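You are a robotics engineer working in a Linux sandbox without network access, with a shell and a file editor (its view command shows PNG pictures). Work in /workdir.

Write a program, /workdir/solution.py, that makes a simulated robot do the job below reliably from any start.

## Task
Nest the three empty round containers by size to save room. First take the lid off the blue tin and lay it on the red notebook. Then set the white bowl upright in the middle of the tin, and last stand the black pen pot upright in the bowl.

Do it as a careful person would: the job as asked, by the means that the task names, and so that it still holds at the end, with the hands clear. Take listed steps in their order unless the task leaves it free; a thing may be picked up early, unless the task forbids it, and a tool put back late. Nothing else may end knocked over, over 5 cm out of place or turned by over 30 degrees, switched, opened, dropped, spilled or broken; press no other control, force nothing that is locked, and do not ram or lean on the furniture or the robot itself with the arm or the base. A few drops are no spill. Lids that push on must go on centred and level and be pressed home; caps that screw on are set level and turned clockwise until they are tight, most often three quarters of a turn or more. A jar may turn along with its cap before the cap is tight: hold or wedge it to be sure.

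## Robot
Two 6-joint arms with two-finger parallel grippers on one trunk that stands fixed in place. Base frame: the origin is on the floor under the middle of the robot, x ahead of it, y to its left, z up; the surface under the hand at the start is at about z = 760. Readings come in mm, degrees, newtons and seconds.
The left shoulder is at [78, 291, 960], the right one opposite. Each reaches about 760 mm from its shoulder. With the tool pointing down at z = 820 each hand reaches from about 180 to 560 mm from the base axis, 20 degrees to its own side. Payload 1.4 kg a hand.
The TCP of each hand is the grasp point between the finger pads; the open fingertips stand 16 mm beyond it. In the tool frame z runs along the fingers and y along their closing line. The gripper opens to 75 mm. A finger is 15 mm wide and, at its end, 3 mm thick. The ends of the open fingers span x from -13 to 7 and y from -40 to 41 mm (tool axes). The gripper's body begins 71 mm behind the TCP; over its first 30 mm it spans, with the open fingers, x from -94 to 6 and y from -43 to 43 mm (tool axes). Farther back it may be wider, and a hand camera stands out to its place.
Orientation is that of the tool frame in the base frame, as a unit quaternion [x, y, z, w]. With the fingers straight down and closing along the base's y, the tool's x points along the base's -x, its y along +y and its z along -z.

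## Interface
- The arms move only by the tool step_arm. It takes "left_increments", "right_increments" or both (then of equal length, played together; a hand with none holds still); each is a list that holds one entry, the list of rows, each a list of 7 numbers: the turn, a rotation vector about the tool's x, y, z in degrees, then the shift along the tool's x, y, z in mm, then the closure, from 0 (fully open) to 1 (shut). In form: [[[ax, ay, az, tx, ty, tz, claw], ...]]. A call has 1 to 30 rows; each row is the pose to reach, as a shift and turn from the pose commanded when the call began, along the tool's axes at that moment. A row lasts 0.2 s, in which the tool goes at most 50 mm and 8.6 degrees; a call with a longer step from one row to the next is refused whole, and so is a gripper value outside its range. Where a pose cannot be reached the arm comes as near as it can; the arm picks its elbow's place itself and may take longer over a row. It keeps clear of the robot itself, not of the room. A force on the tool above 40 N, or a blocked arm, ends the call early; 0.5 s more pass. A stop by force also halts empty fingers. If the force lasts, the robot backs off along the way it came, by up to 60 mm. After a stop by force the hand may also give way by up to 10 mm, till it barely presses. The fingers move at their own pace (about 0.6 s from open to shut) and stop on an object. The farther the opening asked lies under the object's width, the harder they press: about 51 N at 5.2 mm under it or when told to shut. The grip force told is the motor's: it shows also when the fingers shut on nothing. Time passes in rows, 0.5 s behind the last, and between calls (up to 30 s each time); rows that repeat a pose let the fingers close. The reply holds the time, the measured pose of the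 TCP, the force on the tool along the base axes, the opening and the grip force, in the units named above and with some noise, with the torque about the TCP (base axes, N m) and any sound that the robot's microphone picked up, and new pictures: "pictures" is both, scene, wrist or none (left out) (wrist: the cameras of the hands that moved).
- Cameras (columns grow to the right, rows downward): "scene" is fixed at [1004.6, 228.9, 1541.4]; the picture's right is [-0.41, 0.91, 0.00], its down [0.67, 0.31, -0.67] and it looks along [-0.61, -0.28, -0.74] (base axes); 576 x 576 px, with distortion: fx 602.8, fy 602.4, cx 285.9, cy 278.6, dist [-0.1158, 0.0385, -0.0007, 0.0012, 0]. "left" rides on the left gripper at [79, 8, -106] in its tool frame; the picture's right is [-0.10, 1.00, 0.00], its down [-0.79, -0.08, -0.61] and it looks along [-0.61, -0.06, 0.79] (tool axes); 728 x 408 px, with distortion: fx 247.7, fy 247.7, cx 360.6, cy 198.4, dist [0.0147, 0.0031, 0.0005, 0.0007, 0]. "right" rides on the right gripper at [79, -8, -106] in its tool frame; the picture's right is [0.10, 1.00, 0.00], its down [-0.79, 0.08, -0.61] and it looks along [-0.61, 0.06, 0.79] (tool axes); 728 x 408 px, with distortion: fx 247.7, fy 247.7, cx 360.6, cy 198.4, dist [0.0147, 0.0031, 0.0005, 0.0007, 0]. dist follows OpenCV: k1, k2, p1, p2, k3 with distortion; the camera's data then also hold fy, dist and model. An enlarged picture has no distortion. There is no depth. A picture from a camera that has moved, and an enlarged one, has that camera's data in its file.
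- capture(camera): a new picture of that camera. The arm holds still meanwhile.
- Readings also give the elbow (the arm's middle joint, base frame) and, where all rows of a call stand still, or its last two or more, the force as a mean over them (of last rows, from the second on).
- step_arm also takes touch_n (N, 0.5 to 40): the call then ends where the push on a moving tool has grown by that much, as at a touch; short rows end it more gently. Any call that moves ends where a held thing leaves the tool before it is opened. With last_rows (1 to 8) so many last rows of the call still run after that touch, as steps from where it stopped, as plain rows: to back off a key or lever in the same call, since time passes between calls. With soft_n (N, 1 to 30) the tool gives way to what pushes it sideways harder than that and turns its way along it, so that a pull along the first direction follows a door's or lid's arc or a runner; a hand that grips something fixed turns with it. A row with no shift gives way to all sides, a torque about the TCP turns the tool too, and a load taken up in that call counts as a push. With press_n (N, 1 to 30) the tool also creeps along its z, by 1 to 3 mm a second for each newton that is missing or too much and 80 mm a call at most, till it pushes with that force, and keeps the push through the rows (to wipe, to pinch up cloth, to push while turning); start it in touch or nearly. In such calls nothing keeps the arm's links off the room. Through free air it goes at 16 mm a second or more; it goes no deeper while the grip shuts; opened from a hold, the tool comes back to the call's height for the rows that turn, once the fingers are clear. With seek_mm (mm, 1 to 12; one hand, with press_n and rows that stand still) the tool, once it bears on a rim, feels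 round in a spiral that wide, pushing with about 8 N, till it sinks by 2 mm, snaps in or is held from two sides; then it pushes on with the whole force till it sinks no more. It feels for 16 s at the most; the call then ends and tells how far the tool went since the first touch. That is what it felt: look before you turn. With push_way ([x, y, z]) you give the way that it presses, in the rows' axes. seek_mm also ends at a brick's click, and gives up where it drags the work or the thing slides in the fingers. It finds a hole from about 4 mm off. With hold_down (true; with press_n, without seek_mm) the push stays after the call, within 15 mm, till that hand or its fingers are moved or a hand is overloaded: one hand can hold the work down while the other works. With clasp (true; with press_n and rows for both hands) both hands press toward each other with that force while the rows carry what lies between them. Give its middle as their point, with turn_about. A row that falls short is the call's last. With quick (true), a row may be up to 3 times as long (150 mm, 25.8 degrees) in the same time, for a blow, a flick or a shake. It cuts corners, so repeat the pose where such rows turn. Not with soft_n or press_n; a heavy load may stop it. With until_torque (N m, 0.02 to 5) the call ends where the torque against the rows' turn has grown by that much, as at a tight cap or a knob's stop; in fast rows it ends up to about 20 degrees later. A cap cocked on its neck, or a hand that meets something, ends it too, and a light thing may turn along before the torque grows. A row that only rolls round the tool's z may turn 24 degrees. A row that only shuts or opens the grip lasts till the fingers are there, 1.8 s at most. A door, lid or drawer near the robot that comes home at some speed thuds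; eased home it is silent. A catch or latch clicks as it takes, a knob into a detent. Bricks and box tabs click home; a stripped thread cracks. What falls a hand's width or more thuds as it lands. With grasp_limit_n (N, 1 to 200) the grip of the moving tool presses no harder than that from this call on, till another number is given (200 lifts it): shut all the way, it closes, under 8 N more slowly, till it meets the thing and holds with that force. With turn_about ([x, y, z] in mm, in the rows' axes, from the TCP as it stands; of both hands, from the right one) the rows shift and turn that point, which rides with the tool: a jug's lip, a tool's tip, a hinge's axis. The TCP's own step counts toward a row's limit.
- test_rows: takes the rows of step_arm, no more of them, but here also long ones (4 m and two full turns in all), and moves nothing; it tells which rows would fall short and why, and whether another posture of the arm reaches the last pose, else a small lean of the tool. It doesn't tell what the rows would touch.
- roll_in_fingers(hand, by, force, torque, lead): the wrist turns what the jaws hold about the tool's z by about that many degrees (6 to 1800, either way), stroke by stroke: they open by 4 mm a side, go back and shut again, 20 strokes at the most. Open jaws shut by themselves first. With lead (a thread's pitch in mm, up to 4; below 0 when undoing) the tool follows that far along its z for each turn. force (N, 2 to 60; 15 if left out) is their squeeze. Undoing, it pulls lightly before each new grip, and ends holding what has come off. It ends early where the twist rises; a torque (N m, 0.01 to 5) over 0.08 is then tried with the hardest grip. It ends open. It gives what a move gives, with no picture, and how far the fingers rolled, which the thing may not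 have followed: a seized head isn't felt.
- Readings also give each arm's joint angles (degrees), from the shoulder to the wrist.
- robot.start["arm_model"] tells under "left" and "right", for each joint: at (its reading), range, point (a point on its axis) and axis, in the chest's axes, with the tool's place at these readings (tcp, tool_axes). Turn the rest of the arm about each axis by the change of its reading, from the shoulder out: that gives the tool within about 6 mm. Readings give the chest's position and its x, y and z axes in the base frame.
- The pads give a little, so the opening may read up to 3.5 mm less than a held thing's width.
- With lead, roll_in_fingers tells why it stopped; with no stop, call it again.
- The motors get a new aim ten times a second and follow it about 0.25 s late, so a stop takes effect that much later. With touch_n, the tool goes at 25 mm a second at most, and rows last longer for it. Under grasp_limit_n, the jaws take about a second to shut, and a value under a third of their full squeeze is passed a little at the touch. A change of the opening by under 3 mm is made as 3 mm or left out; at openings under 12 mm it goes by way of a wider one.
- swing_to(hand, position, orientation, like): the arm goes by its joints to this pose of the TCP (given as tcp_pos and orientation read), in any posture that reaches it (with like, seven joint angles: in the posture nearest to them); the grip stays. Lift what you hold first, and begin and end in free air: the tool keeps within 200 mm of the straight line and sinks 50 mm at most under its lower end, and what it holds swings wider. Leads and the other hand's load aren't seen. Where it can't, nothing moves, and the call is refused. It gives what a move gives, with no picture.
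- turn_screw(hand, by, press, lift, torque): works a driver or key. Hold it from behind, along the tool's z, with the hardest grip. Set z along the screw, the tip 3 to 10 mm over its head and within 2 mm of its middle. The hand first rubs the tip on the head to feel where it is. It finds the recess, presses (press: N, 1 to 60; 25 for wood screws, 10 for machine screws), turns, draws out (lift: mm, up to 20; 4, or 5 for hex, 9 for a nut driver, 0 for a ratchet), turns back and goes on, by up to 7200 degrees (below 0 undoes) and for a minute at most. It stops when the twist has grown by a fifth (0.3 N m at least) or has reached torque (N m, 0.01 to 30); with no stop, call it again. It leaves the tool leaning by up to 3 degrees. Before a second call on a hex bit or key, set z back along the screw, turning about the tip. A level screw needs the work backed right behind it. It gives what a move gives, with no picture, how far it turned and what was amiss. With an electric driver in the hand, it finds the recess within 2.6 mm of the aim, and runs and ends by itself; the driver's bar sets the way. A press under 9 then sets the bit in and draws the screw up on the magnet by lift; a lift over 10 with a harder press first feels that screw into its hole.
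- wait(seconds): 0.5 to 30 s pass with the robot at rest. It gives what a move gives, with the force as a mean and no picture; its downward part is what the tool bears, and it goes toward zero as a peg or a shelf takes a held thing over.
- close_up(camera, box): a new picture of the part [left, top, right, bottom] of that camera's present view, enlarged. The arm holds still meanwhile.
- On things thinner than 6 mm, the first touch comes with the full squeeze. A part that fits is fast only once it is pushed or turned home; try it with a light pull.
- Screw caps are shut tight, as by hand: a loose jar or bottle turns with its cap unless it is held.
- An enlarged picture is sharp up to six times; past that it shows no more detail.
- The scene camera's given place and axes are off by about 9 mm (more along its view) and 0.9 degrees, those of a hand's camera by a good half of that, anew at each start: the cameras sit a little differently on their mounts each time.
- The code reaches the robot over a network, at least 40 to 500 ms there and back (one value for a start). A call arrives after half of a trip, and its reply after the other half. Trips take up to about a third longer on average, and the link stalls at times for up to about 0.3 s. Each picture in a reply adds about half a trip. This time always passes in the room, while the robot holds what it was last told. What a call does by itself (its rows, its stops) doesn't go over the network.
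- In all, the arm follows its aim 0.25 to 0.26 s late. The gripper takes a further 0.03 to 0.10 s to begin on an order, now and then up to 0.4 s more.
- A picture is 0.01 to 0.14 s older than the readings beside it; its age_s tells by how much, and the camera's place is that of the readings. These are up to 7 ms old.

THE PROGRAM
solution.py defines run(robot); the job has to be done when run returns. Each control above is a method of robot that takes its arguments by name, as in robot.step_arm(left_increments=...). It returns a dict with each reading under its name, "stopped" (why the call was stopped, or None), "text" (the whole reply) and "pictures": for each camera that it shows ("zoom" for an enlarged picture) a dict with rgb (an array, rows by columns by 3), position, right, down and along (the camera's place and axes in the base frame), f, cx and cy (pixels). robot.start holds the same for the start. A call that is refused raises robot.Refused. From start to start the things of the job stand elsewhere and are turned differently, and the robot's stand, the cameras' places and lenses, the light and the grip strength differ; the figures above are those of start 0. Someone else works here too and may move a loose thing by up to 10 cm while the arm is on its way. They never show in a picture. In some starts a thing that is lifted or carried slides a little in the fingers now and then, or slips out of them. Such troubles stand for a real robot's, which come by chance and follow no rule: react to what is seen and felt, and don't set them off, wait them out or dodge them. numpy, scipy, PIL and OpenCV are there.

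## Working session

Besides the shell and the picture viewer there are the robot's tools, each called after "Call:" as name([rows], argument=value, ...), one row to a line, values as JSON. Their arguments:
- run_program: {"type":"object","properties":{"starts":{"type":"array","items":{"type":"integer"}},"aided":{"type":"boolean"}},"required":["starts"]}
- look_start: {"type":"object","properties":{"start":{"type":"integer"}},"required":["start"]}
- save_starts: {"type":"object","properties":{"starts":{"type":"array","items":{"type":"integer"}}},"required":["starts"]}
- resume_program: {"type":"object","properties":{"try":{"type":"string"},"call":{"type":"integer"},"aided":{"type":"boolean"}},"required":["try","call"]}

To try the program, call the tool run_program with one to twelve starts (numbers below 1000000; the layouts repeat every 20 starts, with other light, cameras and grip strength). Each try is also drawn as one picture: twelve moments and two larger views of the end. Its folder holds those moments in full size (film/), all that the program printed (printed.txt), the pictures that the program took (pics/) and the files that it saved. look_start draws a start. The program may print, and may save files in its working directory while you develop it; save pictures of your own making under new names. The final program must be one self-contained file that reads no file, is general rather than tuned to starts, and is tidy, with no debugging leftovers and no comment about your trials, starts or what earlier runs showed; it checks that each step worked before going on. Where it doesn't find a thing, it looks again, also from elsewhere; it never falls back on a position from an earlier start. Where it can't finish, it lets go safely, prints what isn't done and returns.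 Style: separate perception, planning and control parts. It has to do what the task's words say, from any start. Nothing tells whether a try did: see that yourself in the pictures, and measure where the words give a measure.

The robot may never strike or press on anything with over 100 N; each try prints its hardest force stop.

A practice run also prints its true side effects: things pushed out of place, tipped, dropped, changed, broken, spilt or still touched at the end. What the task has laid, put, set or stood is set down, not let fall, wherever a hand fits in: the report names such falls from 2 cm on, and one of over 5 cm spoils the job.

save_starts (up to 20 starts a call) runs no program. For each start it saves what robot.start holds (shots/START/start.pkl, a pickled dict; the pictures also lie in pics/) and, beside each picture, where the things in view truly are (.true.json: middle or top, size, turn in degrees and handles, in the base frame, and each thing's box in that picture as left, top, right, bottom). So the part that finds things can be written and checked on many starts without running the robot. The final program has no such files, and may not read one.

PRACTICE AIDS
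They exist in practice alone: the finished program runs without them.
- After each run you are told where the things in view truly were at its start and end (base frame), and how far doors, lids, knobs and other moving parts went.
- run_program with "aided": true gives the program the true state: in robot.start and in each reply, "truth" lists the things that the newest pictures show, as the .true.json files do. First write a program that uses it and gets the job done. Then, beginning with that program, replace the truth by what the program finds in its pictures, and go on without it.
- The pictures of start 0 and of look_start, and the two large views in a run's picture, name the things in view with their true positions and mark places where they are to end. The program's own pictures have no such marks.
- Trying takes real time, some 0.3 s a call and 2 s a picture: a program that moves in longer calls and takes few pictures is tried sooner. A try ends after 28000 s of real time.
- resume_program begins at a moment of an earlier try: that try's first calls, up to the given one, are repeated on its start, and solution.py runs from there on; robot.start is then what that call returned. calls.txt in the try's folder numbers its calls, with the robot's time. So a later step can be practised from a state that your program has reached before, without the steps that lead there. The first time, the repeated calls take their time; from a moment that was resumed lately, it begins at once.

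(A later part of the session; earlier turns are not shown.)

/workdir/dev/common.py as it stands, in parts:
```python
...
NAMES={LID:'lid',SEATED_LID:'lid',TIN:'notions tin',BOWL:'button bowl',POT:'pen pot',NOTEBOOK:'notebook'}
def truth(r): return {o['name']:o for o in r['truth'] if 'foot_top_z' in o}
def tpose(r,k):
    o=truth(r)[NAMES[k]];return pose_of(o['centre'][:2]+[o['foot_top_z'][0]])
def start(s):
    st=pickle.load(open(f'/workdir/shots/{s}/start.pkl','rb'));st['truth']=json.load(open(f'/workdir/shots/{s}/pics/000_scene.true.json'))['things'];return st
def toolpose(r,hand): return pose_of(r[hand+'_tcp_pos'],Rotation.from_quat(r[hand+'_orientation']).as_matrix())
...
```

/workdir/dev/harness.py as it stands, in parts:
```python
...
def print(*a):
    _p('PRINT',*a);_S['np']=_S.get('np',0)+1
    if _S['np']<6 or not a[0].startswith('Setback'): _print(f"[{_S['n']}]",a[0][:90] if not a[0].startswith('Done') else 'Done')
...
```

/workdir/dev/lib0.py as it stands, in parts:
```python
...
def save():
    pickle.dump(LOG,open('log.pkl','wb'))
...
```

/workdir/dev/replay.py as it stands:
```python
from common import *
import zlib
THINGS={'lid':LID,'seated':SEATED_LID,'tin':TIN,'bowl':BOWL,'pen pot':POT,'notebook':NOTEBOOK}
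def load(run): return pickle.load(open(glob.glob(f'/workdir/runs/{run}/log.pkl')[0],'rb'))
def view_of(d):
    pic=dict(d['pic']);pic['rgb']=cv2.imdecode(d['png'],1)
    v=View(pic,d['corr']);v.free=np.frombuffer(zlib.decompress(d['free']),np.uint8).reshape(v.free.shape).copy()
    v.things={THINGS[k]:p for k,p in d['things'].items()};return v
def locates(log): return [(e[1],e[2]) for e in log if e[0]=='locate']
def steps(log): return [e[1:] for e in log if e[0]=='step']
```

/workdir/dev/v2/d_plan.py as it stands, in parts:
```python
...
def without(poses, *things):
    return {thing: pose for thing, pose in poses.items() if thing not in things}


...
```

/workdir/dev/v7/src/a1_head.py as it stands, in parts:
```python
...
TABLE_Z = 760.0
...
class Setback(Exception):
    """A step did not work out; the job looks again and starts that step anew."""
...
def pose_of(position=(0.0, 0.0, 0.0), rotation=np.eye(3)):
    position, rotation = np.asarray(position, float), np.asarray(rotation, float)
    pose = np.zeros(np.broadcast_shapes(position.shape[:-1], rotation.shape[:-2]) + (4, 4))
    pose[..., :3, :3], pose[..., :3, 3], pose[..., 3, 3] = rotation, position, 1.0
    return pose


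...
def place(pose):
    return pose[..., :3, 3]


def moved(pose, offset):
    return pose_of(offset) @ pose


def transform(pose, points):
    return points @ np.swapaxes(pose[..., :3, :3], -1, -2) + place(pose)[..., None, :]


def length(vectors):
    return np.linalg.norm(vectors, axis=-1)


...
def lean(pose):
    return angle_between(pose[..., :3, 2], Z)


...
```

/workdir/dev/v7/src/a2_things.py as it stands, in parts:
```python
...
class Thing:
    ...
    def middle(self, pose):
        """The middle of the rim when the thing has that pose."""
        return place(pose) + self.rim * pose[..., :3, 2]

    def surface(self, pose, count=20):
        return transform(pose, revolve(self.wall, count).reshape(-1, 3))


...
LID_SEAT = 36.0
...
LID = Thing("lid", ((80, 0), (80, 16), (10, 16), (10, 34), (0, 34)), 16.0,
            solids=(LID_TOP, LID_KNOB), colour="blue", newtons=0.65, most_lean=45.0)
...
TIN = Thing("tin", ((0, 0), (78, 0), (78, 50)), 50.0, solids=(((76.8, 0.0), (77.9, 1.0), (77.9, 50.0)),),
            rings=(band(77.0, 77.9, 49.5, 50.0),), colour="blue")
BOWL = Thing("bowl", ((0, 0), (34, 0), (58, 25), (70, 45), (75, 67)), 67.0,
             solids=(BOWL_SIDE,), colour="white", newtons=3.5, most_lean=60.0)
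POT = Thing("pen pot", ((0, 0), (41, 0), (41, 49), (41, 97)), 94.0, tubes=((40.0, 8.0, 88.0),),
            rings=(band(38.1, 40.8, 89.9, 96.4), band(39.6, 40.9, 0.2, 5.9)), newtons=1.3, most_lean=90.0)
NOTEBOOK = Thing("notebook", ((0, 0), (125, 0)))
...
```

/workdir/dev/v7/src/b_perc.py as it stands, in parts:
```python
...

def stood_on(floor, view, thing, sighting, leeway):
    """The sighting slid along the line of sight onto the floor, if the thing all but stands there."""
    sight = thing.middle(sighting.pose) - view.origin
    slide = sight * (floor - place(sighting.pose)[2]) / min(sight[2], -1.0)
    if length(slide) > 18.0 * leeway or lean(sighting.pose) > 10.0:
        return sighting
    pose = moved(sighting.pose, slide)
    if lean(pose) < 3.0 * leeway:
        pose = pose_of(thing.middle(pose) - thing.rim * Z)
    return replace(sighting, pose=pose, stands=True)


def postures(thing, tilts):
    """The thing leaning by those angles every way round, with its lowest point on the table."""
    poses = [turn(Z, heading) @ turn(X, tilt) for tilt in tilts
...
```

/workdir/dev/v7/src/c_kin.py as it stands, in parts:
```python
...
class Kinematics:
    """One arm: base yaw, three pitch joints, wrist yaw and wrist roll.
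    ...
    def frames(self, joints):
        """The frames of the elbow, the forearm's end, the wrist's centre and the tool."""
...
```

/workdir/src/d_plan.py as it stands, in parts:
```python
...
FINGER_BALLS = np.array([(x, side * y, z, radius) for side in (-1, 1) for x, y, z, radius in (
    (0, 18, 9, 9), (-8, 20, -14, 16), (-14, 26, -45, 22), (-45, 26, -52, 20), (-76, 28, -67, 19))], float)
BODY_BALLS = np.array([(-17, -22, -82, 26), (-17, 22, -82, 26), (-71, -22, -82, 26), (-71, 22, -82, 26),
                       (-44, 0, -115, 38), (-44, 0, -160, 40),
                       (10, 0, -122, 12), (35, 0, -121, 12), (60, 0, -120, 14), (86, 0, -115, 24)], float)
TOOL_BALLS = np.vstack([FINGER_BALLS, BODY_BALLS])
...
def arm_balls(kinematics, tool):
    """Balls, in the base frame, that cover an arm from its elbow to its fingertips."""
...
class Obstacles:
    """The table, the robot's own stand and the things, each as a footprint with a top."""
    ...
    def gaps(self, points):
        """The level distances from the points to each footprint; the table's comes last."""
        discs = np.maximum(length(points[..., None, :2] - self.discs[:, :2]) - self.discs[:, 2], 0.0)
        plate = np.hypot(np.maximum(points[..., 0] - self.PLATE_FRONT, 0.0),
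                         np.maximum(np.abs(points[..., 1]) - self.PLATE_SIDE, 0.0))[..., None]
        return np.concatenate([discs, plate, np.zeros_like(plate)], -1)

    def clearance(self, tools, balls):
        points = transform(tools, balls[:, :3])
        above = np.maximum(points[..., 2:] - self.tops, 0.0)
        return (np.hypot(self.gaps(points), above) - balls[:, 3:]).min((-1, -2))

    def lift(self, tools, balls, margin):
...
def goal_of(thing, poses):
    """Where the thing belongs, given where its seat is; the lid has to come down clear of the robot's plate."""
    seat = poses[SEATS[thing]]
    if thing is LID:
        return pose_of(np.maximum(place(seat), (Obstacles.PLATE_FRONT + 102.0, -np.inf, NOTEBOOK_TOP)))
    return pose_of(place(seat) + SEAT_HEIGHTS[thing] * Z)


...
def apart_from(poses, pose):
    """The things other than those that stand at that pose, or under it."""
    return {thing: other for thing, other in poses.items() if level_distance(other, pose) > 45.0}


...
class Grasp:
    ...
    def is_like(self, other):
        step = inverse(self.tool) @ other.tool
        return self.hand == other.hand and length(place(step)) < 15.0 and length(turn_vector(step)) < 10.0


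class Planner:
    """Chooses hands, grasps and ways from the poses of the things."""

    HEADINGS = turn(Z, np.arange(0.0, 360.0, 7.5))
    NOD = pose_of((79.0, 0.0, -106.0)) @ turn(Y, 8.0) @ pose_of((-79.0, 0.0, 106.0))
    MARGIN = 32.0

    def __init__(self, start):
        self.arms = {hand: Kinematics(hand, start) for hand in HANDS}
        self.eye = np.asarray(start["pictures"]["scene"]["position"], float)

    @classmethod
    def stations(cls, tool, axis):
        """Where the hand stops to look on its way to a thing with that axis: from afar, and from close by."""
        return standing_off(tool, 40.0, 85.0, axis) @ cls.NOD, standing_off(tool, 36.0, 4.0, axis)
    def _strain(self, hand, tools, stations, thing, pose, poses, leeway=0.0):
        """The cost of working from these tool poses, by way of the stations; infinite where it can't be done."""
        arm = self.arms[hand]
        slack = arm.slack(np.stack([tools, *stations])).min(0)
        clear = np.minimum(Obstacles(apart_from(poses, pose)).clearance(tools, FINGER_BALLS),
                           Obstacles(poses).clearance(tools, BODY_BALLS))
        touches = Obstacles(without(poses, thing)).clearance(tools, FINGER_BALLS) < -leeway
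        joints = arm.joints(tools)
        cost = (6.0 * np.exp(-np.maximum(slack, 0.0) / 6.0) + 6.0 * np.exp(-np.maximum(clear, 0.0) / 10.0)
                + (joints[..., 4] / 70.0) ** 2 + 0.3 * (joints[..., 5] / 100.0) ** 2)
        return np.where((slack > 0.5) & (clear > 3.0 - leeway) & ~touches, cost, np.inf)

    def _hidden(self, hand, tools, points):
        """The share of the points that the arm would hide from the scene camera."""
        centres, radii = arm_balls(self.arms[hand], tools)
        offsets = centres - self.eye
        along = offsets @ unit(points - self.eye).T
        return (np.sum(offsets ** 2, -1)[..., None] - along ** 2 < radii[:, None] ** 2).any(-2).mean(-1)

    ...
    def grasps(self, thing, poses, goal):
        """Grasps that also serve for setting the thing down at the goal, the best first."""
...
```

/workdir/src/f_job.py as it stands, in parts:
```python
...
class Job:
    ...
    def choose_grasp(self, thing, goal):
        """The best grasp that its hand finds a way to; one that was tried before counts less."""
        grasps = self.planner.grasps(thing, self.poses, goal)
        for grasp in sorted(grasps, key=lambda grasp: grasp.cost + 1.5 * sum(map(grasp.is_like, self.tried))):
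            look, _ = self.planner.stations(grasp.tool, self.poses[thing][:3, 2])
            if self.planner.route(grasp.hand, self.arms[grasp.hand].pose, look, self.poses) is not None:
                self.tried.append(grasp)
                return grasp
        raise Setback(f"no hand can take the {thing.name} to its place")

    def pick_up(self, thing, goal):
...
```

```bash
cd /workdir && python3 - <<'EOF'
p='src/b_perc.py';s=open(p).read()
old=s[s.index('def stood_on('):s.index('    pose = moved(sighting.pose, slide)\n')]
new='''def stood_on(floor, view, thing, sighting, leeway):
    """The sighting slid along the line of sight onto the floor, if the thing all but stands there.

    A thing that leans or lies is only slid as far as it takes to keep it out of the table.
    """
    sight = thing.middle(sighting.pose) - view.origin
    upward = sight / min(sight[2], -1.0)
    if lean(sighting.pose) > 10.0:
        depth = max(TABLE_Z - thing.surface(sighting.pose)[:, 2].min(), 0.0)
        return replace(sighting, pose=moved(sighting.pose, depth * upward))
    slide = (floor - place(sighting.pose)[2]) * upward
    if length(slide) > 18.0 * leeway:
        return sighting
'''
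s=s.replace(old,new);open(p,'w').write(s)
p='src/f_job.py';s=open(p).read()
s=s.replace('''                return grasp
        raise Setback(f"no hand''','''                return grasp
        self.eyes.failures.append(self.poses[thing])
        raise Setback(f"no hand''')
open(p,'w').write(s)
EOF
sed -n '/^def stood_on/,/^def postures/p' src/b_perc.py; python3 dev/mkdrops.py 134:p=0.6 133:p=0.6 125:p=0.65 129:p=0.6 121:p=0.6 135:p=0.62
```

```text
def stood_on(floor, view, thing, sighting, leeway):
    """The sighting slid along the line of sight onto the floor, if the thing all but stands there.

    A thing that leans or lies is only slid as far as it takes to keep it out of the table.
    """
    sight = thing.middle(sighting.pose) - view.origin
    upward = sight / min(sight[2], -1.0)
    if lean(sighting.pose) > 10.0:
        depth = max(TABLE_Z - thing.surface(sighting.pose)[:, 2].min(), 0.0)
        return replace(sighting, pose=moved(sighting.pose, depth * upward))
    slide = (floor - place(sighting.pose)[2]) * upward
    if length(slide) > 18.0 * leeway:
        return sighting
    pose = moved(sighting.pose, slide)
    if lean(pose) < 3.0 * leeway:
        pose = pose_of(thing.middle(pose) - thing.rim * Z)
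    return replace(sighting, pose=pose, stands=True)


def postures(thing, tilts):
1658 solution.py
```

Call:
run_program(starts=[134,133,125,129,121,135], aided=true)

```text
start 134: the program ran to its end; ended at 789 s after 307 calls; force stops 0; side effects: notions tin was pushed out of place; picture: runs/029_start134/film.png
truly, at the start (base frame, mm): notions tin middle [440.0, -73.0, 785.0], turned -135.0 degrees; notebook middle [363.0, -311.0, 767.0], turned -135.0 degrees; button bowl middle [518.0, 214.0, 794.0], turned 97.0 degrees; pen pot middle [614.0, -226.0, 809.0], turned -166.0 degrees; button bowl top [518.0, 214.0, 768.0], turned 97.0 degrees; clear ruler middle [286.0, -632.0, 762.0], turned 121.0 degrees; lid middle [440.0, -73.0, 813.0], turned -135.0 degrees; pattern paper middle [358.0, -681.0, 760.0], its own corners [[191.0, -404.0, 762.0], [164.0, -938.0, 761.0], [522.0, -959.0, 768.0], [546.0, -425.0, 764.0]], 100% lying open
truly, at the end (base frame, mm): notions tin middle [436.0, -116.0, 785.0], turned -88.0 degrees; notebook middle [363.0, -311.0, 766.0], turned -135.0 degrees; button bowl middle [441.0, -117.0, 801.0], turned 147.0 degrees; pen pot middle [441.0, -117.0, 830.0], turned -104.0 degrees; button bowl top [441.0, -117.0, 775.0], turned 147.0 degrees; lid middle [363.0, -312.0, 790.0], turned 179.0 degrees; clear ruler middle [286.0, -632.0, 762.0], turned 121.0 degrees; pattern paper middle [358.0, -681.0, 760.0], its own corners [[191.0, -404.0, 762.0], [164.0, -938.0, 761.0], [522.0, -959.0, 768.0], [546.0, -425.0, 764.0]], 100% lying open
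[94] Setback: the pen pot is not where it was.
[127] Setback: test drop.
[128] Setback: the pen pot is no longer in the hand.
[154] Setback: the right arm stopped: it fell short.
[189] Setback: the pen pot is not where it was.
[307] Done
calls 307 clock 784.6 real 1306

start 133: the program ran to its end; ended at 1087 s after 511 calls; force stops 0; side effects: pen pot tipped; pen pot was dropped, not set down; picture: runs/029_start133/film.png
truly, at the start (base frame, mm): notions tin middle [476.0, -108.0, 785.0], turned -135.0 degrees; notebook middle [362.0, -324.0, 767.0], turned 16.0 degrees; button bowl middle [680.0, 22.0, 794.0], turned -107.0 degrees; pen pot middle [624.0, -188.0, 809.0], turned -96.0 degrees; button bowl top [680.0, 22.0, 768.0], turned -107.0 degrees; lid middle [476.0, -108.0, 813.0], turned -135.0 degrees
truly, at the end (base frame, mm): notions tin middle [474.0, -106.0, 785.0], turned -135.0 degrees; notebook middle [362.0, -324.0, 766.0], turned 16.0 degrees; button bowl middle [477.0, -99.0, 801.0], turned -93.0 degrees; pen pot middle [843.0, -326.0, 799.0], turned -123.0 degrees; button bowl top [478.0, -98.0, 775.0], turned -93.0 degrees; lid middle [366.0, -319.0, 790.0], turned -165.0 degrees; clear ruler middle [322.0, -667.0, 762.0], turned 121.0 degrees; pattern paper middle [393.0, -717.0, 760.0], its own corners [[226.0, -439.0, 762.0], [199.0, -973.0, 761.0], [557.0, -994.0, 768.0], [582.0, -460.0, 764.0]], 100% lying open
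[66] Setback: the left arm stopped: stopped in row 12 (left hand): the held thing left the tool
[67] Setback: the bowl is no longer in the hand.
[137] Setback: test drop.
[138] Setback: the pen pot is no longer in the hand.
[157] Setback: no hand can take the pen pot to its place.
[511] Not done: the pen pot is not in its place at the bowl.
calls 511 clock 1057.7 real 2064

start 125: the program ran to its end; ended at 2287 s after 741 calls; force stops 0; side effects: pen pot tipped; pen pot was dropped, not set down; picture: runs/029_start125/film.png
truly, at the start (base frame, mm): notions tin middle [405.0, -108.0, 785.0], turned -135.0 degrees; notebook middle [288.0, -308.0, 766.0], turned -111.0 degrees; button bowl middle [542.0, 150.0, 794.0], turned -103.0 degrees; pen pot middle [640.0, -100.0, 809.0], turned 27.0 degrees; button bowl top [542.0, 150.0, 768.0], turned -103.0 degrees; clear ruler middle [251.0, -667.0, 762.0], turned 121.0 degrees; lid middle [405.0, -108.0, 813.0], turned -135.0 degrees; pattern paper middle [323.0, -717.0, 760.0], its own corners [[155.0, -439.0, 762.0], [128.0, -973.0, 761.0], [487.0, -994.0, 768.0], [511.0, -460.0, 764.0]], 100% lying open
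truly, at the end (base frame, mm): notions tin middle [405.0, -108.0, 785.0], turned -135.0 degrees; notebook middle [288.0, -308.0, 766.0], turned -111.0 degrees; button bowl middle [405.0, -110.0, 801.0], turned -138.0 degrees; pen pot middle [709.0, -78.0, 800.0], turned 96.0 degrees; button bowl top [405.0, -110.0, 775.0], turned -138.0 degrees; lid middle [296.0, -313.0, 790.0], turned 165.0 degrees; clear ruler middle [251.0, -667.0, 762.0], turned 121.0 degrees; pattern paper middle [323.0, -717.0, 760.0], its own corners [[155.0, -439.0, 762.0], [128.0, -973.0, 761.0], [487.0, -994.0, 768.0], [511.0, -460.0, 764.0]], 100% lying open
[104] Setback: test drop.
[105] Setback: the pen pot is no longer in the hand.
[162] Setback: the pen pot is not to be seen.
[217] Setback: the pen pot is not to be seen.
[272] Setback: the pen pot is not to be seen.
[741] Not done: the pen pot is not in its place at the bowl.
calls 741 clock 2246.6 real 4201

start 129: the program ran to its end; ended at 3944 s after 1054 calls; force stops 0; side effects: pen pot tipped; pen pot was dropped, not set down; picture: runs/029_start129/film.png
truly, at the start (base frame, mm): notions tin middle [513.0, -190.0, 785.0], turned -90.0 degrees; notebook middle [552.0, -488.0, 766.0], turned -52.0 degrees; button bowl middle [435.0, 63.0, 794.0], turned 22.0 degrees; pen pot middle [667.0, 64.0, 809.0], turned -106.0 degrees; button bowl top [435.0, 63.0, 768.0], turned 22.0 degrees; lid middle [513.0, -190.0, 813.0], turned -90.0 degrees
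truly, at the end (base frame, mm): notions tin middle [512.0, -191.0, 785.0], turned -90.0 degrees; notebook middle [552.0, -488.0, 766.0], turned -52.0 degrees; button bowl middle [512.0, -193.0, 801.0], turned -2.0 degrees; pen pot middle [1192.0, 142.0, 800.0], turned 26.0 degrees; button bowl top [512.0, -193.0, 775.0], turned -2.0 degrees; lid middle [556.0, -490.0, 790.0], turned -127.0 degrees
[99] Setback: test drop.
[100] Setback: the pen pot is no longer in the hand.
[158] Setback: the pen pot is not to be seen.
[214] Setback: the pen pot is not to be seen.
[270] Setback: the pen pot is not to be seen.
[1054] Not done: the pen pot is not in its place at the bowl.
calls 1054 clock 3943.9 real 6923

start 121: the program ran to its end; ended at 1067 s after 498 calls; force stops 0; side effects: pen pot tipped; picture: runs/029_start121/film.png
truly, at the start (base frame, mm): notions tin middle [513.0, -90.0, 785.0], turned -90.0 degrees; notebook middle [364.0, -330.0, 766.0], turned -32.0 degrees; button bowl middle [423.0, 229.0, 794.0], turned 8.0 degrees; pen pot middle [700.0, 4.0, 809.0], turned -5.0 degrees; button bowl top [423.0, 229.0, 768.0], turned 8.0 degrees; lid middle [513.0, -90.0, 813.0], turned -90.0 degrees
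truly, at the end (base frame, mm): notions tin middle [512.0, -90.0, 785.0], turned -90.0 degrees; notebook middle [364.0, -330.0, 766.0], turned -32.0 degrees; button bowl middle [512.0, -91.0, 801.0], turned -19.0 degrees; pen pot middle [852.0, 171.0, 799.0], turned -53.0 degrees; button bowl top [512.0, -91.0, 775.0], turned -19.0 degrees; lid middle [370.0, -330.0, 790.0], turned -104.0 degrees
[55] Setback: the bowl is not where it was.
[124] Setback: test drop.
[125] Setback: the pen pot is no longer in the hand.
[154] Setback: the pen pot is not where it was.
[173] Setback: no hand can take the pen pot to its place.
[498] Not done: the pen pot is not in its place at the bowl.
calls 498 clock 965.9 real 2155

start 135: the program ran to its end; ended at 1363 s after 535 calls; force stops 0; side effects: pen pot tipped; picture: runs/029_start135/film.png
truly, at the start (base frame, mm): notions tin middle [440.0, -73.0, 785.0], turned -135.0 degrees; notebook middle [313.0, -356.0, 767.0], turned -69.0 degrees; button bowl middle [516.0, 198.0, 794.0], turned 21.0 degrees; pen pot middle [649.0, -221.0, 809.0], turned 57.0 degrees; button bowl top [516.0, 198.0, 768.0], turned 21.0 degrees; clear ruler middle [286.0, -632.0, 762.0], turned 121.0 degrees; lid middle [440.0, -73.0, 813.0], turned -135.0 degrees; pattern paper middle [358.0, -681.0, 760.0], its own corners [[191.0, -404.0, 762.0], [164.0, -938.0, 761.0], [522.0, -959.0, 768.0], [546.0, -425.0, 764.0]], 100% lying open
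truly, at the end (base frame, mm): notions tin middle [438.0, -73.0, 785.0], turned -136.0 degrees; notebook middle [313.0, -356.0, 766.0], turned -69.0 degrees; button bowl middle [435.0, -69.0, 801.0], turned -6.0 degrees; pen pot middle [696.0, -355.0, 799.0], turned 9.0 degrees; button bowl top [435.0, -69.0, 775.0], turned -6.0 degrees; lid middle [319.0, -358.0, 790.0], turned 165.0 degrees; clear ruler middle [286.0, -632.0, 762.0], turned 121.0 degrees; pattern paper middle [358.0, -681.0, 760.0], its own corners [[191.0, -404.0, 762.0], [164.0, -938.0, 761.0], [522.0, -959.0, 768.0], [546.0, -425.0, 764.0]], 100% lying open
[97] Setback: test drop.
[98] Setback: the pen pot is no longer in the hand.
[117] Setback: no hand can take the pen pot to its place.
[143] Setback: the right arm stopped: it fell short.
[216] Setback: no hand can take the pen pot to its place.
[535] Not done: the pen pot is not in its place at the bowl.
calls 535 clock 1319.5 real 2489
```

```bash
cd /workdir && awk '/DROP pen/{f=1} f' runs/029_start134/trace.txt | grep "PRINT\|survey\|grasps\|put_aside\|set_down\|set_fing\|unload\|DROP\|REACH\|settle\|right pen pot OK" | sed 's/lid \[[^]]*\] [0-9.]*; //; s/notebook.*//; s/trim.*//' | cut -c1-200 | head -44
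```

```text
[124 266s] DROP pen pot [ 470.7 -137.6  866.7]
[125 268s]   set_fingers (45.0,) width 44.9
[127 273s]   set_fingers (0.0,) width 0.0
[127 273s] PRINT Setback: test drop.
[128 274s] PRINT Setback: the pen pot is no longer in the hand.
[147 283s]   survey []tin [429.5 -72.7 760. ] 0.0; bowl [428.5 -73.1 767. ] 0.0; pen pot [ 569.1 -356.3  801. ] 89.6; 
[147 283s]   grasps [('right', 6.2, 62), ('right', 6.2, 71), ('right', 6.3, 55)]
[150 338s]   locate right pen pot OK [ 566.5 -355.6  795.3] lean 88.3 d [-1.6  1.2 -3.6] dt 1.5 seen 1.00 sup 0.69 sc 0.68 0.4s T [ 555. -315.  800.] foot 757.0 tilt 90
[153 345s]   set_fingers (40.0,) width 40.0
[154 350s] PRINT Setback: the right arm stopped: it fell short.
[173 361s]   survey []tin [428.7 -93.  760. ] 0.0; bowl [435.4 -94.4 767. ] 0.0; pen pot [ 569.3 -356.1  801. ] 89.7; 
[173 361s]   grasps [('right', 9.6, 68), ('right', 10.0, 68), ('right', 11.4, 22)]
[176 416s]   locate right pen pot OK [ 576.  -359.6  798.4] lean 88.8 d [ 8.3 -2.7 -1.1] dt 1.4 seen 0.64 sup 0.72 sc 0.68 0.2s T [ 555. -315.  800.] foot 757.0 tilt 90
[181 434s]   settle [ 527.  -232.3  840.8] miss [ 1.2 -1.4  3.5] [1.  0.8 0.3] slack 22 
[182 434s]   locate right pen pot OK [ 568.7 -350.2  800.4] lean 89.8 d [-0.2  6.1 -0.8] dt 0.3 seen 0.34 sup 0.72 sc 0.77 0.8s T [ 555. -315.  800.] foot 757.0 tilt 90
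[186 449s]   settle [ 544.8 -260.5  833.4] miss [-0.8  2.1 -2.2] [-0.6 -0.6  0. ] slack 22 
[188 452s]   set_fingers (40.0,) width 40.0
[189 454s] PRINT Setback: the pen pot is not where it was.
[208 466s]   survey []tin [432.  -82.8 760. ] 0.0; bowl [438.9 -81.2 767. ] 0.0; pen pot [ 563.6 -365.8  801. ] 89.3; 
[208 466s]   grasps [('right', 6.8, 52), ('right', 7.1, 70), ('right', 7.1, 40)]
[211 522s]   locate right pen pot OK [ 571.4 -364.8  802.9] lean 88.4 d [9.3 1.6 3.4] dt 1.3 seen 1.00 sup 0.76 sc 0.66 0.3s T [ 551. -323.  799.] foot 750.0 tilt 91
[214 529s]   set_fingers (40.0,) width 40.0
[215 535s] PRINT Setback: the right arm stopped: it fell short.
[237 546s]   survey []tin [ 423.9 -114.5  760. ] 0.0; bowl [ 431.1 -117.6  767. ] 0.0; pen pot [ 563.6 -365.8  801. ] 89.3; 
[237 546s]   grasps [('right', 12.5, 17), ('right', 12.7, 21), ('right', 13.3, 26)]
[240 606s]   locate right pen pot OK [ 571.8 -367.4  801.8] lean 90.1 d [ 8.5 -1.4 -0.4] dt 0.8 seen 0.62 sup 0.68 sc 0.59 0.4s T [ 551. -323.  799.] foot 750.0 tilt 91
[248 635s]   settle [ 553.6 -226.8  815.4] miss [ 4.5  2.3 14.7] [ 1.5 -0.   0.5] slack 23 
[249 635s]   locate right pen pot OK [ 563.3 -374.   800.2] lean 89.9 d [ 1.8 -7.3 -1.8] dt 1.5 seen 0.26 sup 0.68 sc 0.80 0.4s T [ 551. -323.  799.] foot 750.0 tilt 91
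[252 642s]   set_fingers (40.0,) width 40.0
[253 645s] PRINT Setback: the right arm stopped: it fell short.
[272 656s]   survey []tin [ 424.7 -114.4  760. ] 0.0; bowl [ 430.3 -115.7  767. ] 0.0; pen pot [ 526.9 -276.6  801.7] 90.4; 
[272 656s]   grasps [('right', 8.6, 70), ('right', 9.7, 69), ('right', 10.8, 77)]
[274 707s]   locate right pen pot OK [ 534.4 -275.6  792.3] lean 90.9 d [  7.5   1.  -10.1] dt 0.4 seen 0.63 sup 0.88 sc 0.80 0.3s T [ 552. -325.  799.] foot 750.0 tilt 91
[275 714s]   settle [ 587.7 -394.8  838.5] miss [-0.9 -0.2  0.9] [-0.3  0.1  0.1] slack 24 
[276 714s]   locate right pen pot OK [ 530.9 -277.1  803.9] lean 90.1 d [ 2.7 -1.   2.8] dt 0.9 seen 0.27 sup 0.90 sc 0.98 0.7s T [ 552. -325.  799.] foot 750.0 tilt 91
[278 722s]   settle [ 578.7 -357.9  836.3] miss [ 0.7  0.5 -0.2] [ 0.  -0.1 -0.1] slack 27 
[279 722s]   locate right pen pot OK [ 526.8 -277.5  802. ] lean 91.0 d [ 0.5 -0.6 -0.7] dt 0.7 seen 0.54 sup 0.80 sc 0.73 0.9s T [ 552. -325.  799.] foot 750.0 tilt 91
[279 722s]   settle [ 578.1 -357.1  837. ] miss [0.1 1.4 0.5] [ 0.1 -0.5 -0.5] slack 26 
[280 725s]   set_fingers (0.0,) width 7.0
[281 728s]   settle [ 577.6 -356.4  857.5] miss [-0.4  0.6 -4.5] [0.4 0.1 0.7] slack 27 
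[282 728s]   locate right pen pot OK [ 527.4 -275.1  823.1] lean 89.6 d [4.5 2.  2. ] dt 2.5 seen 0.54 sup 0.82 sc 0.80 0.7s T [ 554. -323.  820.] foot 771.0 tilt 90
[283 728s] set_down bowl
[287 745s]   locate right pen pot OK [ 431.1 -114.4  881.2] lean 0.3 d [0.3 0.9 1. ] dt 0.4 seen 0.53 sup 0.80 sc 1.21 0.6s T [ 440. -119.  922.] foot 873.0 tilt 1
[288 745s]   settle [410.  -88.7 970.9] miss [ 2.6 -0.6 -0. ] [ 0.   0.6 -0. ] slack 32 
```

```bash
cd /workdir && awk '/DROP pen/{f=1} f' runs/029_start135/trace.txt | grep "PRINT\|survey\|grasps\|put_aside\|set_down\|set_fing\|unload\|REACH\|settle\|right pen pot OK" | sed 's/tin \[.*pen pot \[/pot [/; s/notebook.*//; s/trim.*//' | cut -c1-190 | head -24
```

```text
[95 179s]   set_fingers (45.0,) width 44.8
[97 183s]   set_fingers (0.0,) width 0.0
[97 183s] PRINT Setback: test drop.
[98 184s] PRINT Setback: the pen pot is no longer in the hand.
[117 192s]   survey []pot [ 621.7 -219.1  801. ] 89.5; 
[117 192s]   grasps []
[117 192s] PRINT Setback: no hand can take the pen pot to its place.
[134 192s]   survey []pot [ 693.2 -283.1  801. ] 89.9; 
[134 192s]   grasps [('right', 7.1, 71), ('right', 7.2, 73), ('right', 7.4, 70)]
[137 293s]   locate right pen pot OK [ 689.3 -287.2  795.8] lean 89.9 d [-2.1 -2.1 -5.3] dt 1.6 seen 1.00 sup 0.75 sc 0.75 0.2s T [ 642. -241.  800.] foot 751.0 tilt 90
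[142 306s]   set_fingers (40.0,) width 40.0
[143 312s] PRINT Setback: the right arm stopped: it fell short.
[170 323s]   survey []pot [ 621.6 -219.   801. ] 89.7; 
[170 323s]   grasps [('right', 0.7, 13), ('right', 0.7, 8), ('right', 0.7, 8)]
[174 391s]   settle [373.7 -97.1 890.8] miss [-0.5 -0.2  0.2] [-0.1 -0.   0.1] slack 36 
[176 395s]   settle [376.4 -94.6 851. ] miss [-0.5 -0.6  0. ] [-0.2  0.1  0.1] slack 44 
[177 395s]   settle [377.2 -95.4 851. ] miss [ 0.3 -1.4  0.1] [-0.3  0.1  0.2] slack 44 
[178 398s]   set_fingers (0.0,) width 3.0
[179 400s]   settle [379.  -95.2 871.4] miss [-1.4 -1.7 -4.8] [-0.7  0.5  0.1] slack 39 
[181 400s] set_down tin
[184 407s]   settle [381.9 -86.9 906.6] miss [-1.5 -0.   1.4] [-1.1  0.2  0.1] slack 47 
[186 416s]   settle [382.9 -87.1 855.1] miss [-0.4 -0.2 -2.1] [-0.2  0.1 -0.2] slack 58 
[188 416s]   settle [382.6 -86.5 855. ] miss [0.  0.3 0.3] [-0.2  0.2 -0. ] slack 58 
[189 420s]   settle [381.9 -87.3 839.9] miss [-0.6 -0.5 -0.3] [-0.2  0.2 -0. ] slack 57 
```

View /workdir/runs/029_start134/film.png

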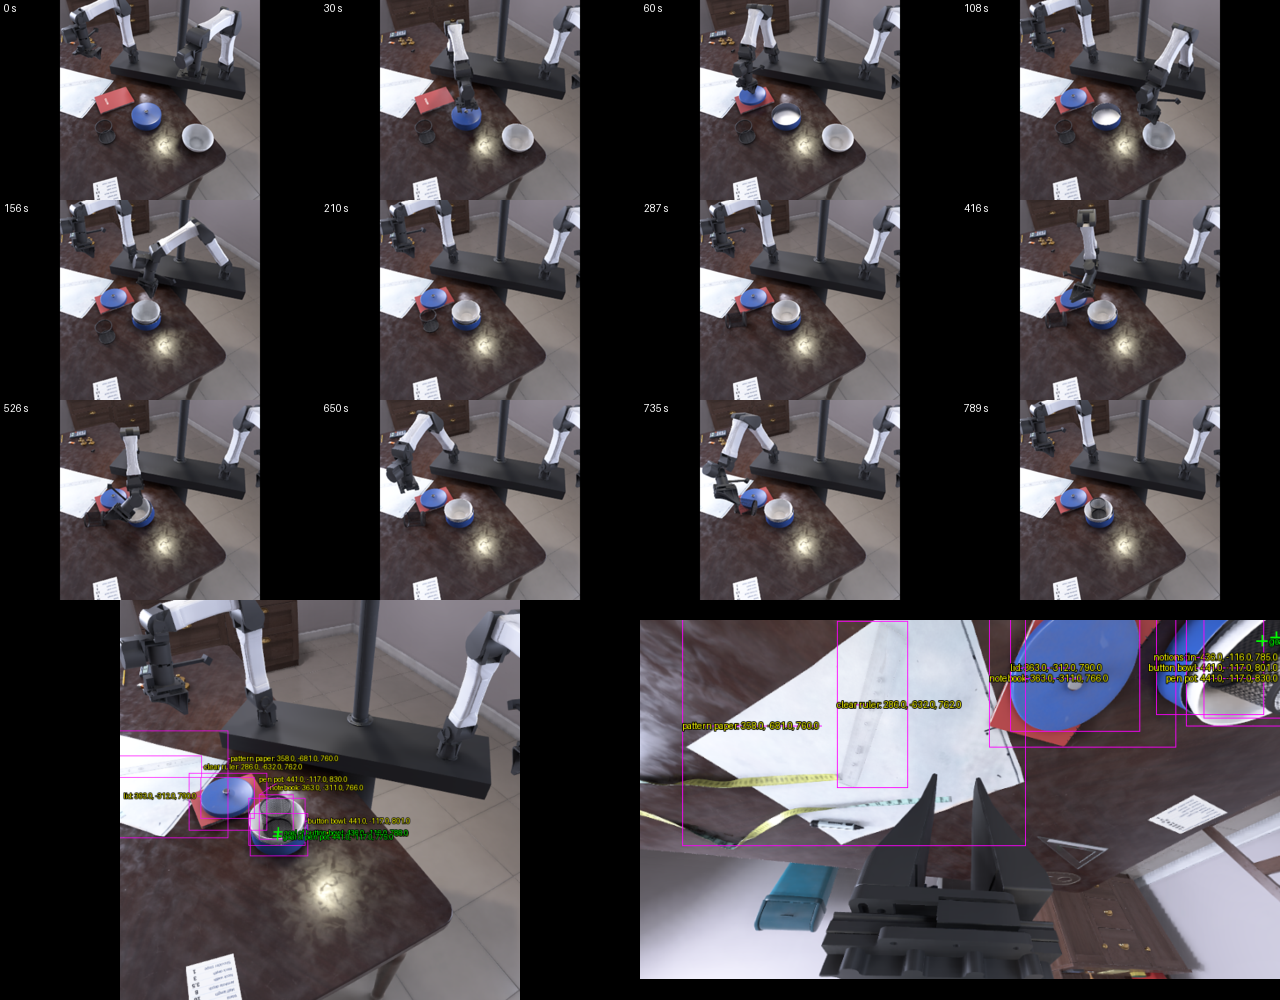

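```bash
cd /workdir/dev && cat > /tmp/links.py <<'EOF'
import sys;sys.path.insert(0,'/workdir/dev')
from replay import *
def linkclear(k,T,poses):
    c,r=arm_balls(k,T);c,r=c[len(TOOL_BALLS):],r[len(TOOL_BALLS):]
    ob=Obstacles(poses);g=np.hypot(ob.gaps(c),np.maximum(c[:,2:]-ob.tops,0))-r[:,None]
    g=np.c_[g[:,3:-2],g[:,-1:]]
    return g.min(),np.unravel_index(g.argmin(),g.shape)
for d in ['029_start134','029_start135']+[x.split('/')[-1] for x in sorted(glob.glob('/workdir/runs/02[34]_start*'))]:
    L=load(d);st=start(int(d.split('start')[1])%20);out=[]
    tr=truth(st)
    for n,kw,rep in steps(L):
        h='left' if 'left_increments' in kw else 'right'
        if rep.get('truth'): tr={**tr,**truth(rep)}
        l=[x for m,x in locates(L) if m<=n]
        t=l[-1]['truth'] if l else tr
        poses={th:pose_of(t[NAMES[th]]['centre'][:2]+[t[NAMES[th]]['foot_top_z'][0]]) for th in (TIN,BOWL,LID) if NAMES[th] in t}
        T=toolpose(rep,h);c,i=linkclear(Kinematics(h,st),T,poses);out.append((round(float(c)),n,h[0],int(i[0]),int(i[1])))
    print(d,sorted(out)[:8 if d[:3]=='029' else 2])
for d,ns in (('029_start134',(150,151,152,211,212,213)),('029_start135',(137,138,139,140,141))):
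    for n,kw,rep in steps(load(d)):
        if n in ns: print(d,n,np.array(rep['right_tcp_pos']),np.array(rep['right_joint angles']),np.array(rep['right_force']),rep['stopped'])
EOF
python3 /tmp/links.py
```

```text
029_start134 [(34, 183, 'r', 7, 2), (35, 184, 'r', 7, 2), (38, 185, 'r', 7, 2), (39, 181, 'r', 7, 1), (39, 186, 'r', 7, 2), (39, 188, 'r', 7, 2), (41, 179, 'r', 7, 1), (41, 180, 'r', 7, 1)]
029_start135 [(5, 370, 'r', 7, 1), (7, 342, 'r', 7, 1), (10, 365, 'r', 7, 1), (13, 140, 'r', 7, 1), (14, 138, 'r', 7, 1), (14, 139, 'r', 7, 1), (14, 142, 'r', 7, 1), (14, 336, 'r', 7, 1)]
023_start102 [(73, 71, 'l', 7, 1), (91, 74, 'l', 7, 1)]
023_start115 [(84, 66, 'l', 7, 1), (114, 33, 'r', 7, 2)]
023_start120 [(82, 81, 'l', 7, 1), (111, 84, 'l', 7, 1)]
023_start121 [(91, 67, 'l', 7, 1), (106, 95, 'l', 7, 1)]
023_start123 [(97, 99, 'l', 7, 1), (117, 35, 'r', 7, 2)]
023_start124 [(73, 73, 'l', 7, 1), (75, 72, 'l', 7, 1)]
023_start125 [(93, 65, 'l', 7, 1), (116, 32, 'r', 7, 2)]
023_start126 [(71, 65, 'l', 7, 1), (106, 68, 'l', 7, 1)]
023_start127 [(78, 69, 'l', 7, 1), (98, 72, 'l', 7, 1)]
023_start129 [(82, 84, 'r', 7, 1), (115, 33, 'r', 7, 2)]
023_start131 [(91, 71, 'l', 7, 1), (103, 33, 'r', 7, 2)]
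023_start132 [(80, 70, 'l', 7, 1), (81, 69, 'l', 7, 1)]
024_start112 [(98, 79, 'l', 7, 1), (115, 46, 'r', 7, 2)]
024_start120 [(83, 67, 'l', 7, 1), (118, 70, 'l', 7, 1)]
024_start122 [(68, 74, 'l', 7, 1), (90, 77, 'l', 7, 1)]
024_start128 [(78, 69, 'l', 7, 1), (110, 72, 'l', 7, 1)]
024_start130 [(79, 66, 'l', 7, 1), (111, 69, 'l', 7, 1)]
024_start133 [(66, 94, 'r', 7, 1), (94, 97, 'r', 7, 1)]
024_start134 [(95, 67, 'l', 7, 1), (97, 66, 'l', 7, 1)]
024_start135 [(83, 64, 'l', 7, 1), (114, 32, 'r', 7, 2)]
024_start136 [(86, 89, 'r', 7, 1), (117, 34, 'r', 7, 2)]
024_start137 [(79, 67, 'l', 7, 1), (79, 68, 'l', 7, 1)]
024_start138 [(89, 192, 'r', 7, 1), (109, 55, 'l', 7, 1)]
024_start139 [(80, 64, 'l', 7, 1), (112, 67, 'l', 7, 1)]
029_start134 151 [ 551.7 -213.4  877.6] [ 26.4  38.    0.  120.4 -39.3 130.2 -89.2] [-6.9 -0.5 11.9] None
029_start134 212 [ 559.3 -230.8  871.7] [ 25.7  43.3   0.   98.    5.8 139.2 -86.3] [-5.6 -2.4 12.8] None
029_start135 138 [ 599.5 -169.1  855.6] [  20.2   47.5    0.   120.5  -62.5   96.9 -100.1] [-3.4 -0.5  5.5] None
029_start135 139 [ 600.4 -170.2  855.1] [  20.    47.6    0.   120.3  -62.3   97.  -100.1] [0.  1.2 4.8] None
029_start135 140 [ 599.9 -171.1  854.7] [  20.    47.9    0.   120.5  -63.1   97.  -100.1] [1.6 1.1 6.4] None
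```

```bash
cd /workdir/dev && cat > /tmp/lyview.py <<'EOF'
import sys;sys.path.insert(0,'/workdir/dev')
from replay import *
from PIL import Image
ims=[]
for d,lo,hi in (('028_start134',157,175),('029_start134',129,147),('029_start135',99,117),('029_start125',106,125),('029_start121',126,150),('029_start133',139,157)):
    L=[(n,x) for n,x in locates(load(d)) if lo<=n<=hi and x['name']=='pen pot' and x['tag'][1]=='scene']
    t=L[-1][1]['truth']['pen pot'];c=np.array(t['centre'])
    print(d,c,t['tilt'],[(n,place(x['res'][0]).round().tolist(),np.round(x['res'][1:4],2).tolist()) for n,x in L if length(POT.middle(x['res'][0])-47*x['res'][0][:3,2]-c)<60])
    n,x=min(L,key=lambda e:length(place(e[1]['expected'])-c));v=view_of(x)
    im=np.clip(255*(v.rgb/255.)**0.6,0,255).astype(np.uint8);ims.append(cv2.resize(im,(480,480),interpolation=cv2.INTER_AREA))
Image.fromarray(np.vstack([np.hstack(ims[:3]),np.hstack(ims[3:])])).save('/tmp/ly.png')
EOF
python3 /tmp/lyview.py
```

```text
028_start134 [ 627. -310.  800.] 90 [(168, [573.0, -290.0, 775.0], [1.0, 0.61, 0.67]), (170, [644.0, -352.0, 784.0], [1.0, 0.66, 0.66])]
029_start134 [ 555. -315.  800.] 90 [(140, [521.0, -273.0, 795.0], [1.0, 0.49, 0.5]), (142, [561.0, -364.0, 788.0], [1.0, 0.64, 0.58])]
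029_start135 [ 642. -241.  800.] 90 [(110, [617.0, -219.0, 795.0], [1.0, 0.67, 0.78]), (111, [688.0, -283.0, 795.0], [1.0, 0.67, 0.75]), (115, [617.0, -219.0, 795.0], [1.0, 0.7, 0.79]), (116, [687.0, -283.0, 794.0], [1.0, 0.66, 0.76]), (117, [617.0, -219.0, 795.0], [1.0, 0.67, 0.78])]
029_start125 [709. -78. 800.] 90 []
029_start121 [785. 143. 800.] 90 [(138, [822.0, 150.0, 793.0], [1.0, 0.6, 0.67])]
029_start133 [ 758. -286.  800.] 90 [(150, [709.0, -275.0, 780.0], [1.0, 0.67, 0.76])]
```

View /tmp/ly.png

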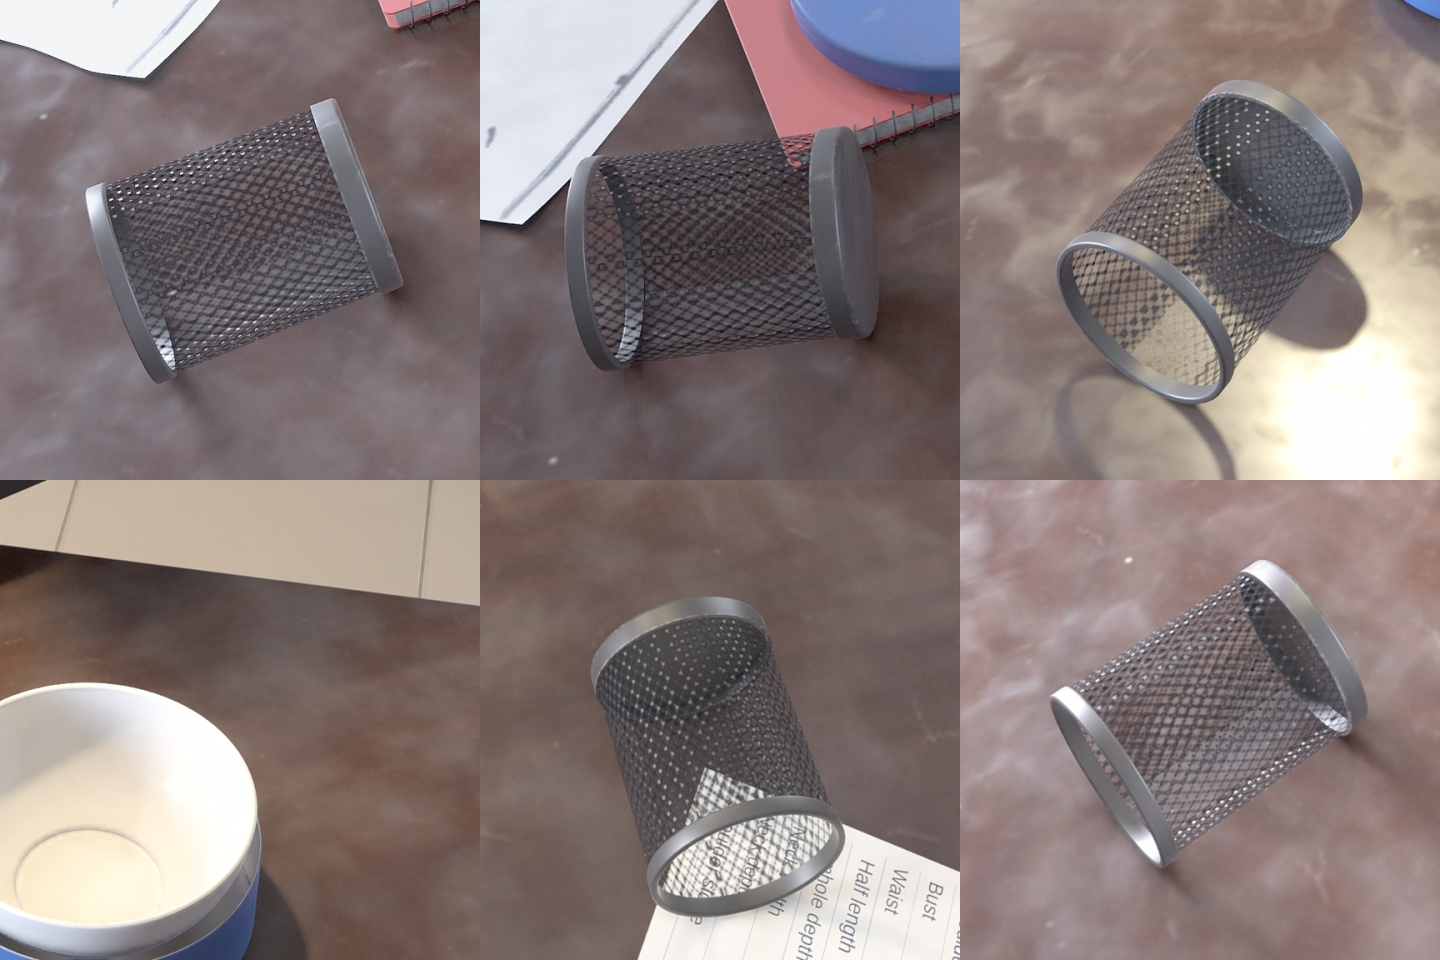

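```bash
cd /workdir && cp -r src /tmp/src_before && python3 - <<'EOF'
p='src/d_plan.py';s=open(p).read()
s=s.replace('''    def clearance(self, tools, balls):
        points = transform(tools, balls[:, :3])
        above = np.maximum(points[..., 2:] - self.tops, 0.0)
        return (np.hypot(self.gaps(points), above) - balls[:, 3:]).min((-1, -2))
''','''    def distances(self, points):
        """How far each point is from the nearest obstacle."""
        return np.hypot(self.gaps(points), np.maximum(points[..., 2:] - self.tops, 0.0)).min(-1)

    def clearance(self, tools, balls):
        return (self.distances(transform(tools, balls[:, :3])) - balls[:, 3]).min(-1)
''')
s=s.replace('''    MARGIN = 32.0
''','''    MARGIN, WRIST_ROOM = 32.0, 80.0
''')
old=s[s.index('        arm = self.arms[hand]\n        slack = arm.slack(np.stack([tools, *stations]))'):s.index('    def _hidden(')]
new='''        arm, stops = self.arms[hand], np.stack([tools, *stations])
        slack, joints = arm.slack(stops).min(0), arm.joints(stops)
        clear = np.minimum(Obstacles(apart_from(poses, pose)).clearance(tools, FINGER_BALLS),
                           Obstacles(poses).clearance(tools, BODY_BALLS))
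        touches = Obstacles(without(poses, thing)).clearance(tools, FINGER_BALLS) < -leeway
        _, forearm, wrist, _ = arm.frames(joints)
        cramped = Obstacles(poses).distances(place(np.concatenate([forearm, wrist]))).min(0) < self.WRIST_ROOM
        cost = (6.0 * np.exp(-np.maximum(slack, 0.0) / 6.0) + 6.0 * np.exp(-np.maximum(clear, 0.0) / 10.0)
                + (joints[0, :, 4] / 70.0) ** 2 + 0.3 * (joints[0, :, 5] / 100.0) ** 2)
        return np.where((slack > 0.5) & (clear > 3.0 - leeway) & ~touches & ~cramped, cost, np.inf)

'''
s=s.replace(old,new);open(p,'w').write(s)
EOF
cat > /tmp/cmp.py <<'EOF'
import sys;sys.path.insert(0,'/workdir/dev')
from replay import *
rng=np.random.default_rng(1);n=0;diff=0;lost=0;none=0
def best(pl,th,poses,room):
    Planner.WRIST_ROOM=room;g=pl.grasps(th,poses,goal_of(th,poses));return g[0] if g else None
for s in range(20):
    st=start(s);pl=Planner(st);T=truth(st)
    P={k:tpose(st,k) for k in (TIN,BOWL,POT)};P[LID]=moved(P[TIN],LID_SEAT*Z);P[NOTEBOOK]=pose_of(T['notebook']['centre'][:2]+[773.])
    for th in (LID,BOWL,POT):
        for k in range(1 if th is LID else 9):
            Q=dict(P)
            if k:
                a=k*np.pi/4;Q[th]=moved(P[th],90*np.array([np.cos(a),np.sin(a),0]))
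                if Obstacles(without(Q,th)).gaps(place(Q[th])[None])[0,:-1].min()<max(th.wall)[0]+5: continue
            a,b=best(pl,th,Q,0.),best(pl,th,Q,80.);n+=1
            if a is None: none+=1;print('none anyway',s,th.name,place(Q[th]))
            elif b is None: lost+=1;print('LOST',s,th.name,place(Q[th]))
            elif not a.is_like(b): diff+=1;print('diff',s,th.name,k,round(a.cost,1),round(b.cost,1))
        P[th]=goal_of(th,P)
print(n,'cases',diff,'changed',lost,'lost',none,'none anyway')
for d,call in (('029_start134',150),('029_start134',211),('029_start135',137)):
    x=[x for m,x in locates(load(d)) if m==call][0];poses={THINGS[k]:p for k,p in x['things'].items()};pl=Planner(start(int(d[-3:])%20))
    for room in (0.,80.):
        Planner.WRIST_ROOM=room;g=pl.grasps(POT,poses,goal_of(POT,poses));print(d,call,room,len(g),[round(float(y.cost),1) for y in g[:3]])
EOF
cd dev && python3 /tmp/cmp.py; awk 'length>120' ../src/*.py
```

```text
none anyway 0 pen pot [808.6 -16.4 760. ]
none anyway 0 pen pot [ 808.6 -143.6  760. ]
none anyway 0 pen pot [835. -80. 760.]
none anyway 1 pen pot [790.   4. 760.]
none anyway 2 bowl [796.6  34.4 760. ]
none anyway 2 bowl [823.  98. 760.]
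none anyway 2 pen pot [784.6 -72.4 760. ]
none anyway 2 pen pot [ 811. -136.  760.]
none anyway 6 pen pot [784.6 -46.4 760. ]
none anyway 6 pen pot [ 811. -110.  760.]
none anyway 7 bowl [777. -11. 760.]
none anyway 12 pen pot [ 789.6 -123.4  760. ]
none anyway 12 pen pot [ 816. -187.  760.]
none anyway 13 bowl [770.  22. 760.]
none anyway 16 bowl [781.   6. 760.]
none anyway 17 bowl [767.6  -6.6 760. ]
none anyway 17 bowl [794.  57. 760.]
none anyway 18 pen pot [ 832.6 -124.4  760. ]
none anyway 18 pen pot [ 832.6 -251.6  760. ]
none anyway 18 pen pot [ 859. -188.  760.]
368 cases 0 changed 0 lost 20 none anyway
029_start134 150 0.0 20 [6.4, 6.4, 6.5]
029_start134 150 80.0 12 [6.6, 6.7, 7.0]
029_start134 211 0.0 19 [7.0, 7.2, 7.2]
029_start134 211 80.0 12 [7.3, 7.3, 7.4]
029_start135 137 0.0 9 [7.0, 7.1, 7.2]
029_start135 137 80.0 6 [9.4, 9.6, 9.7]
```

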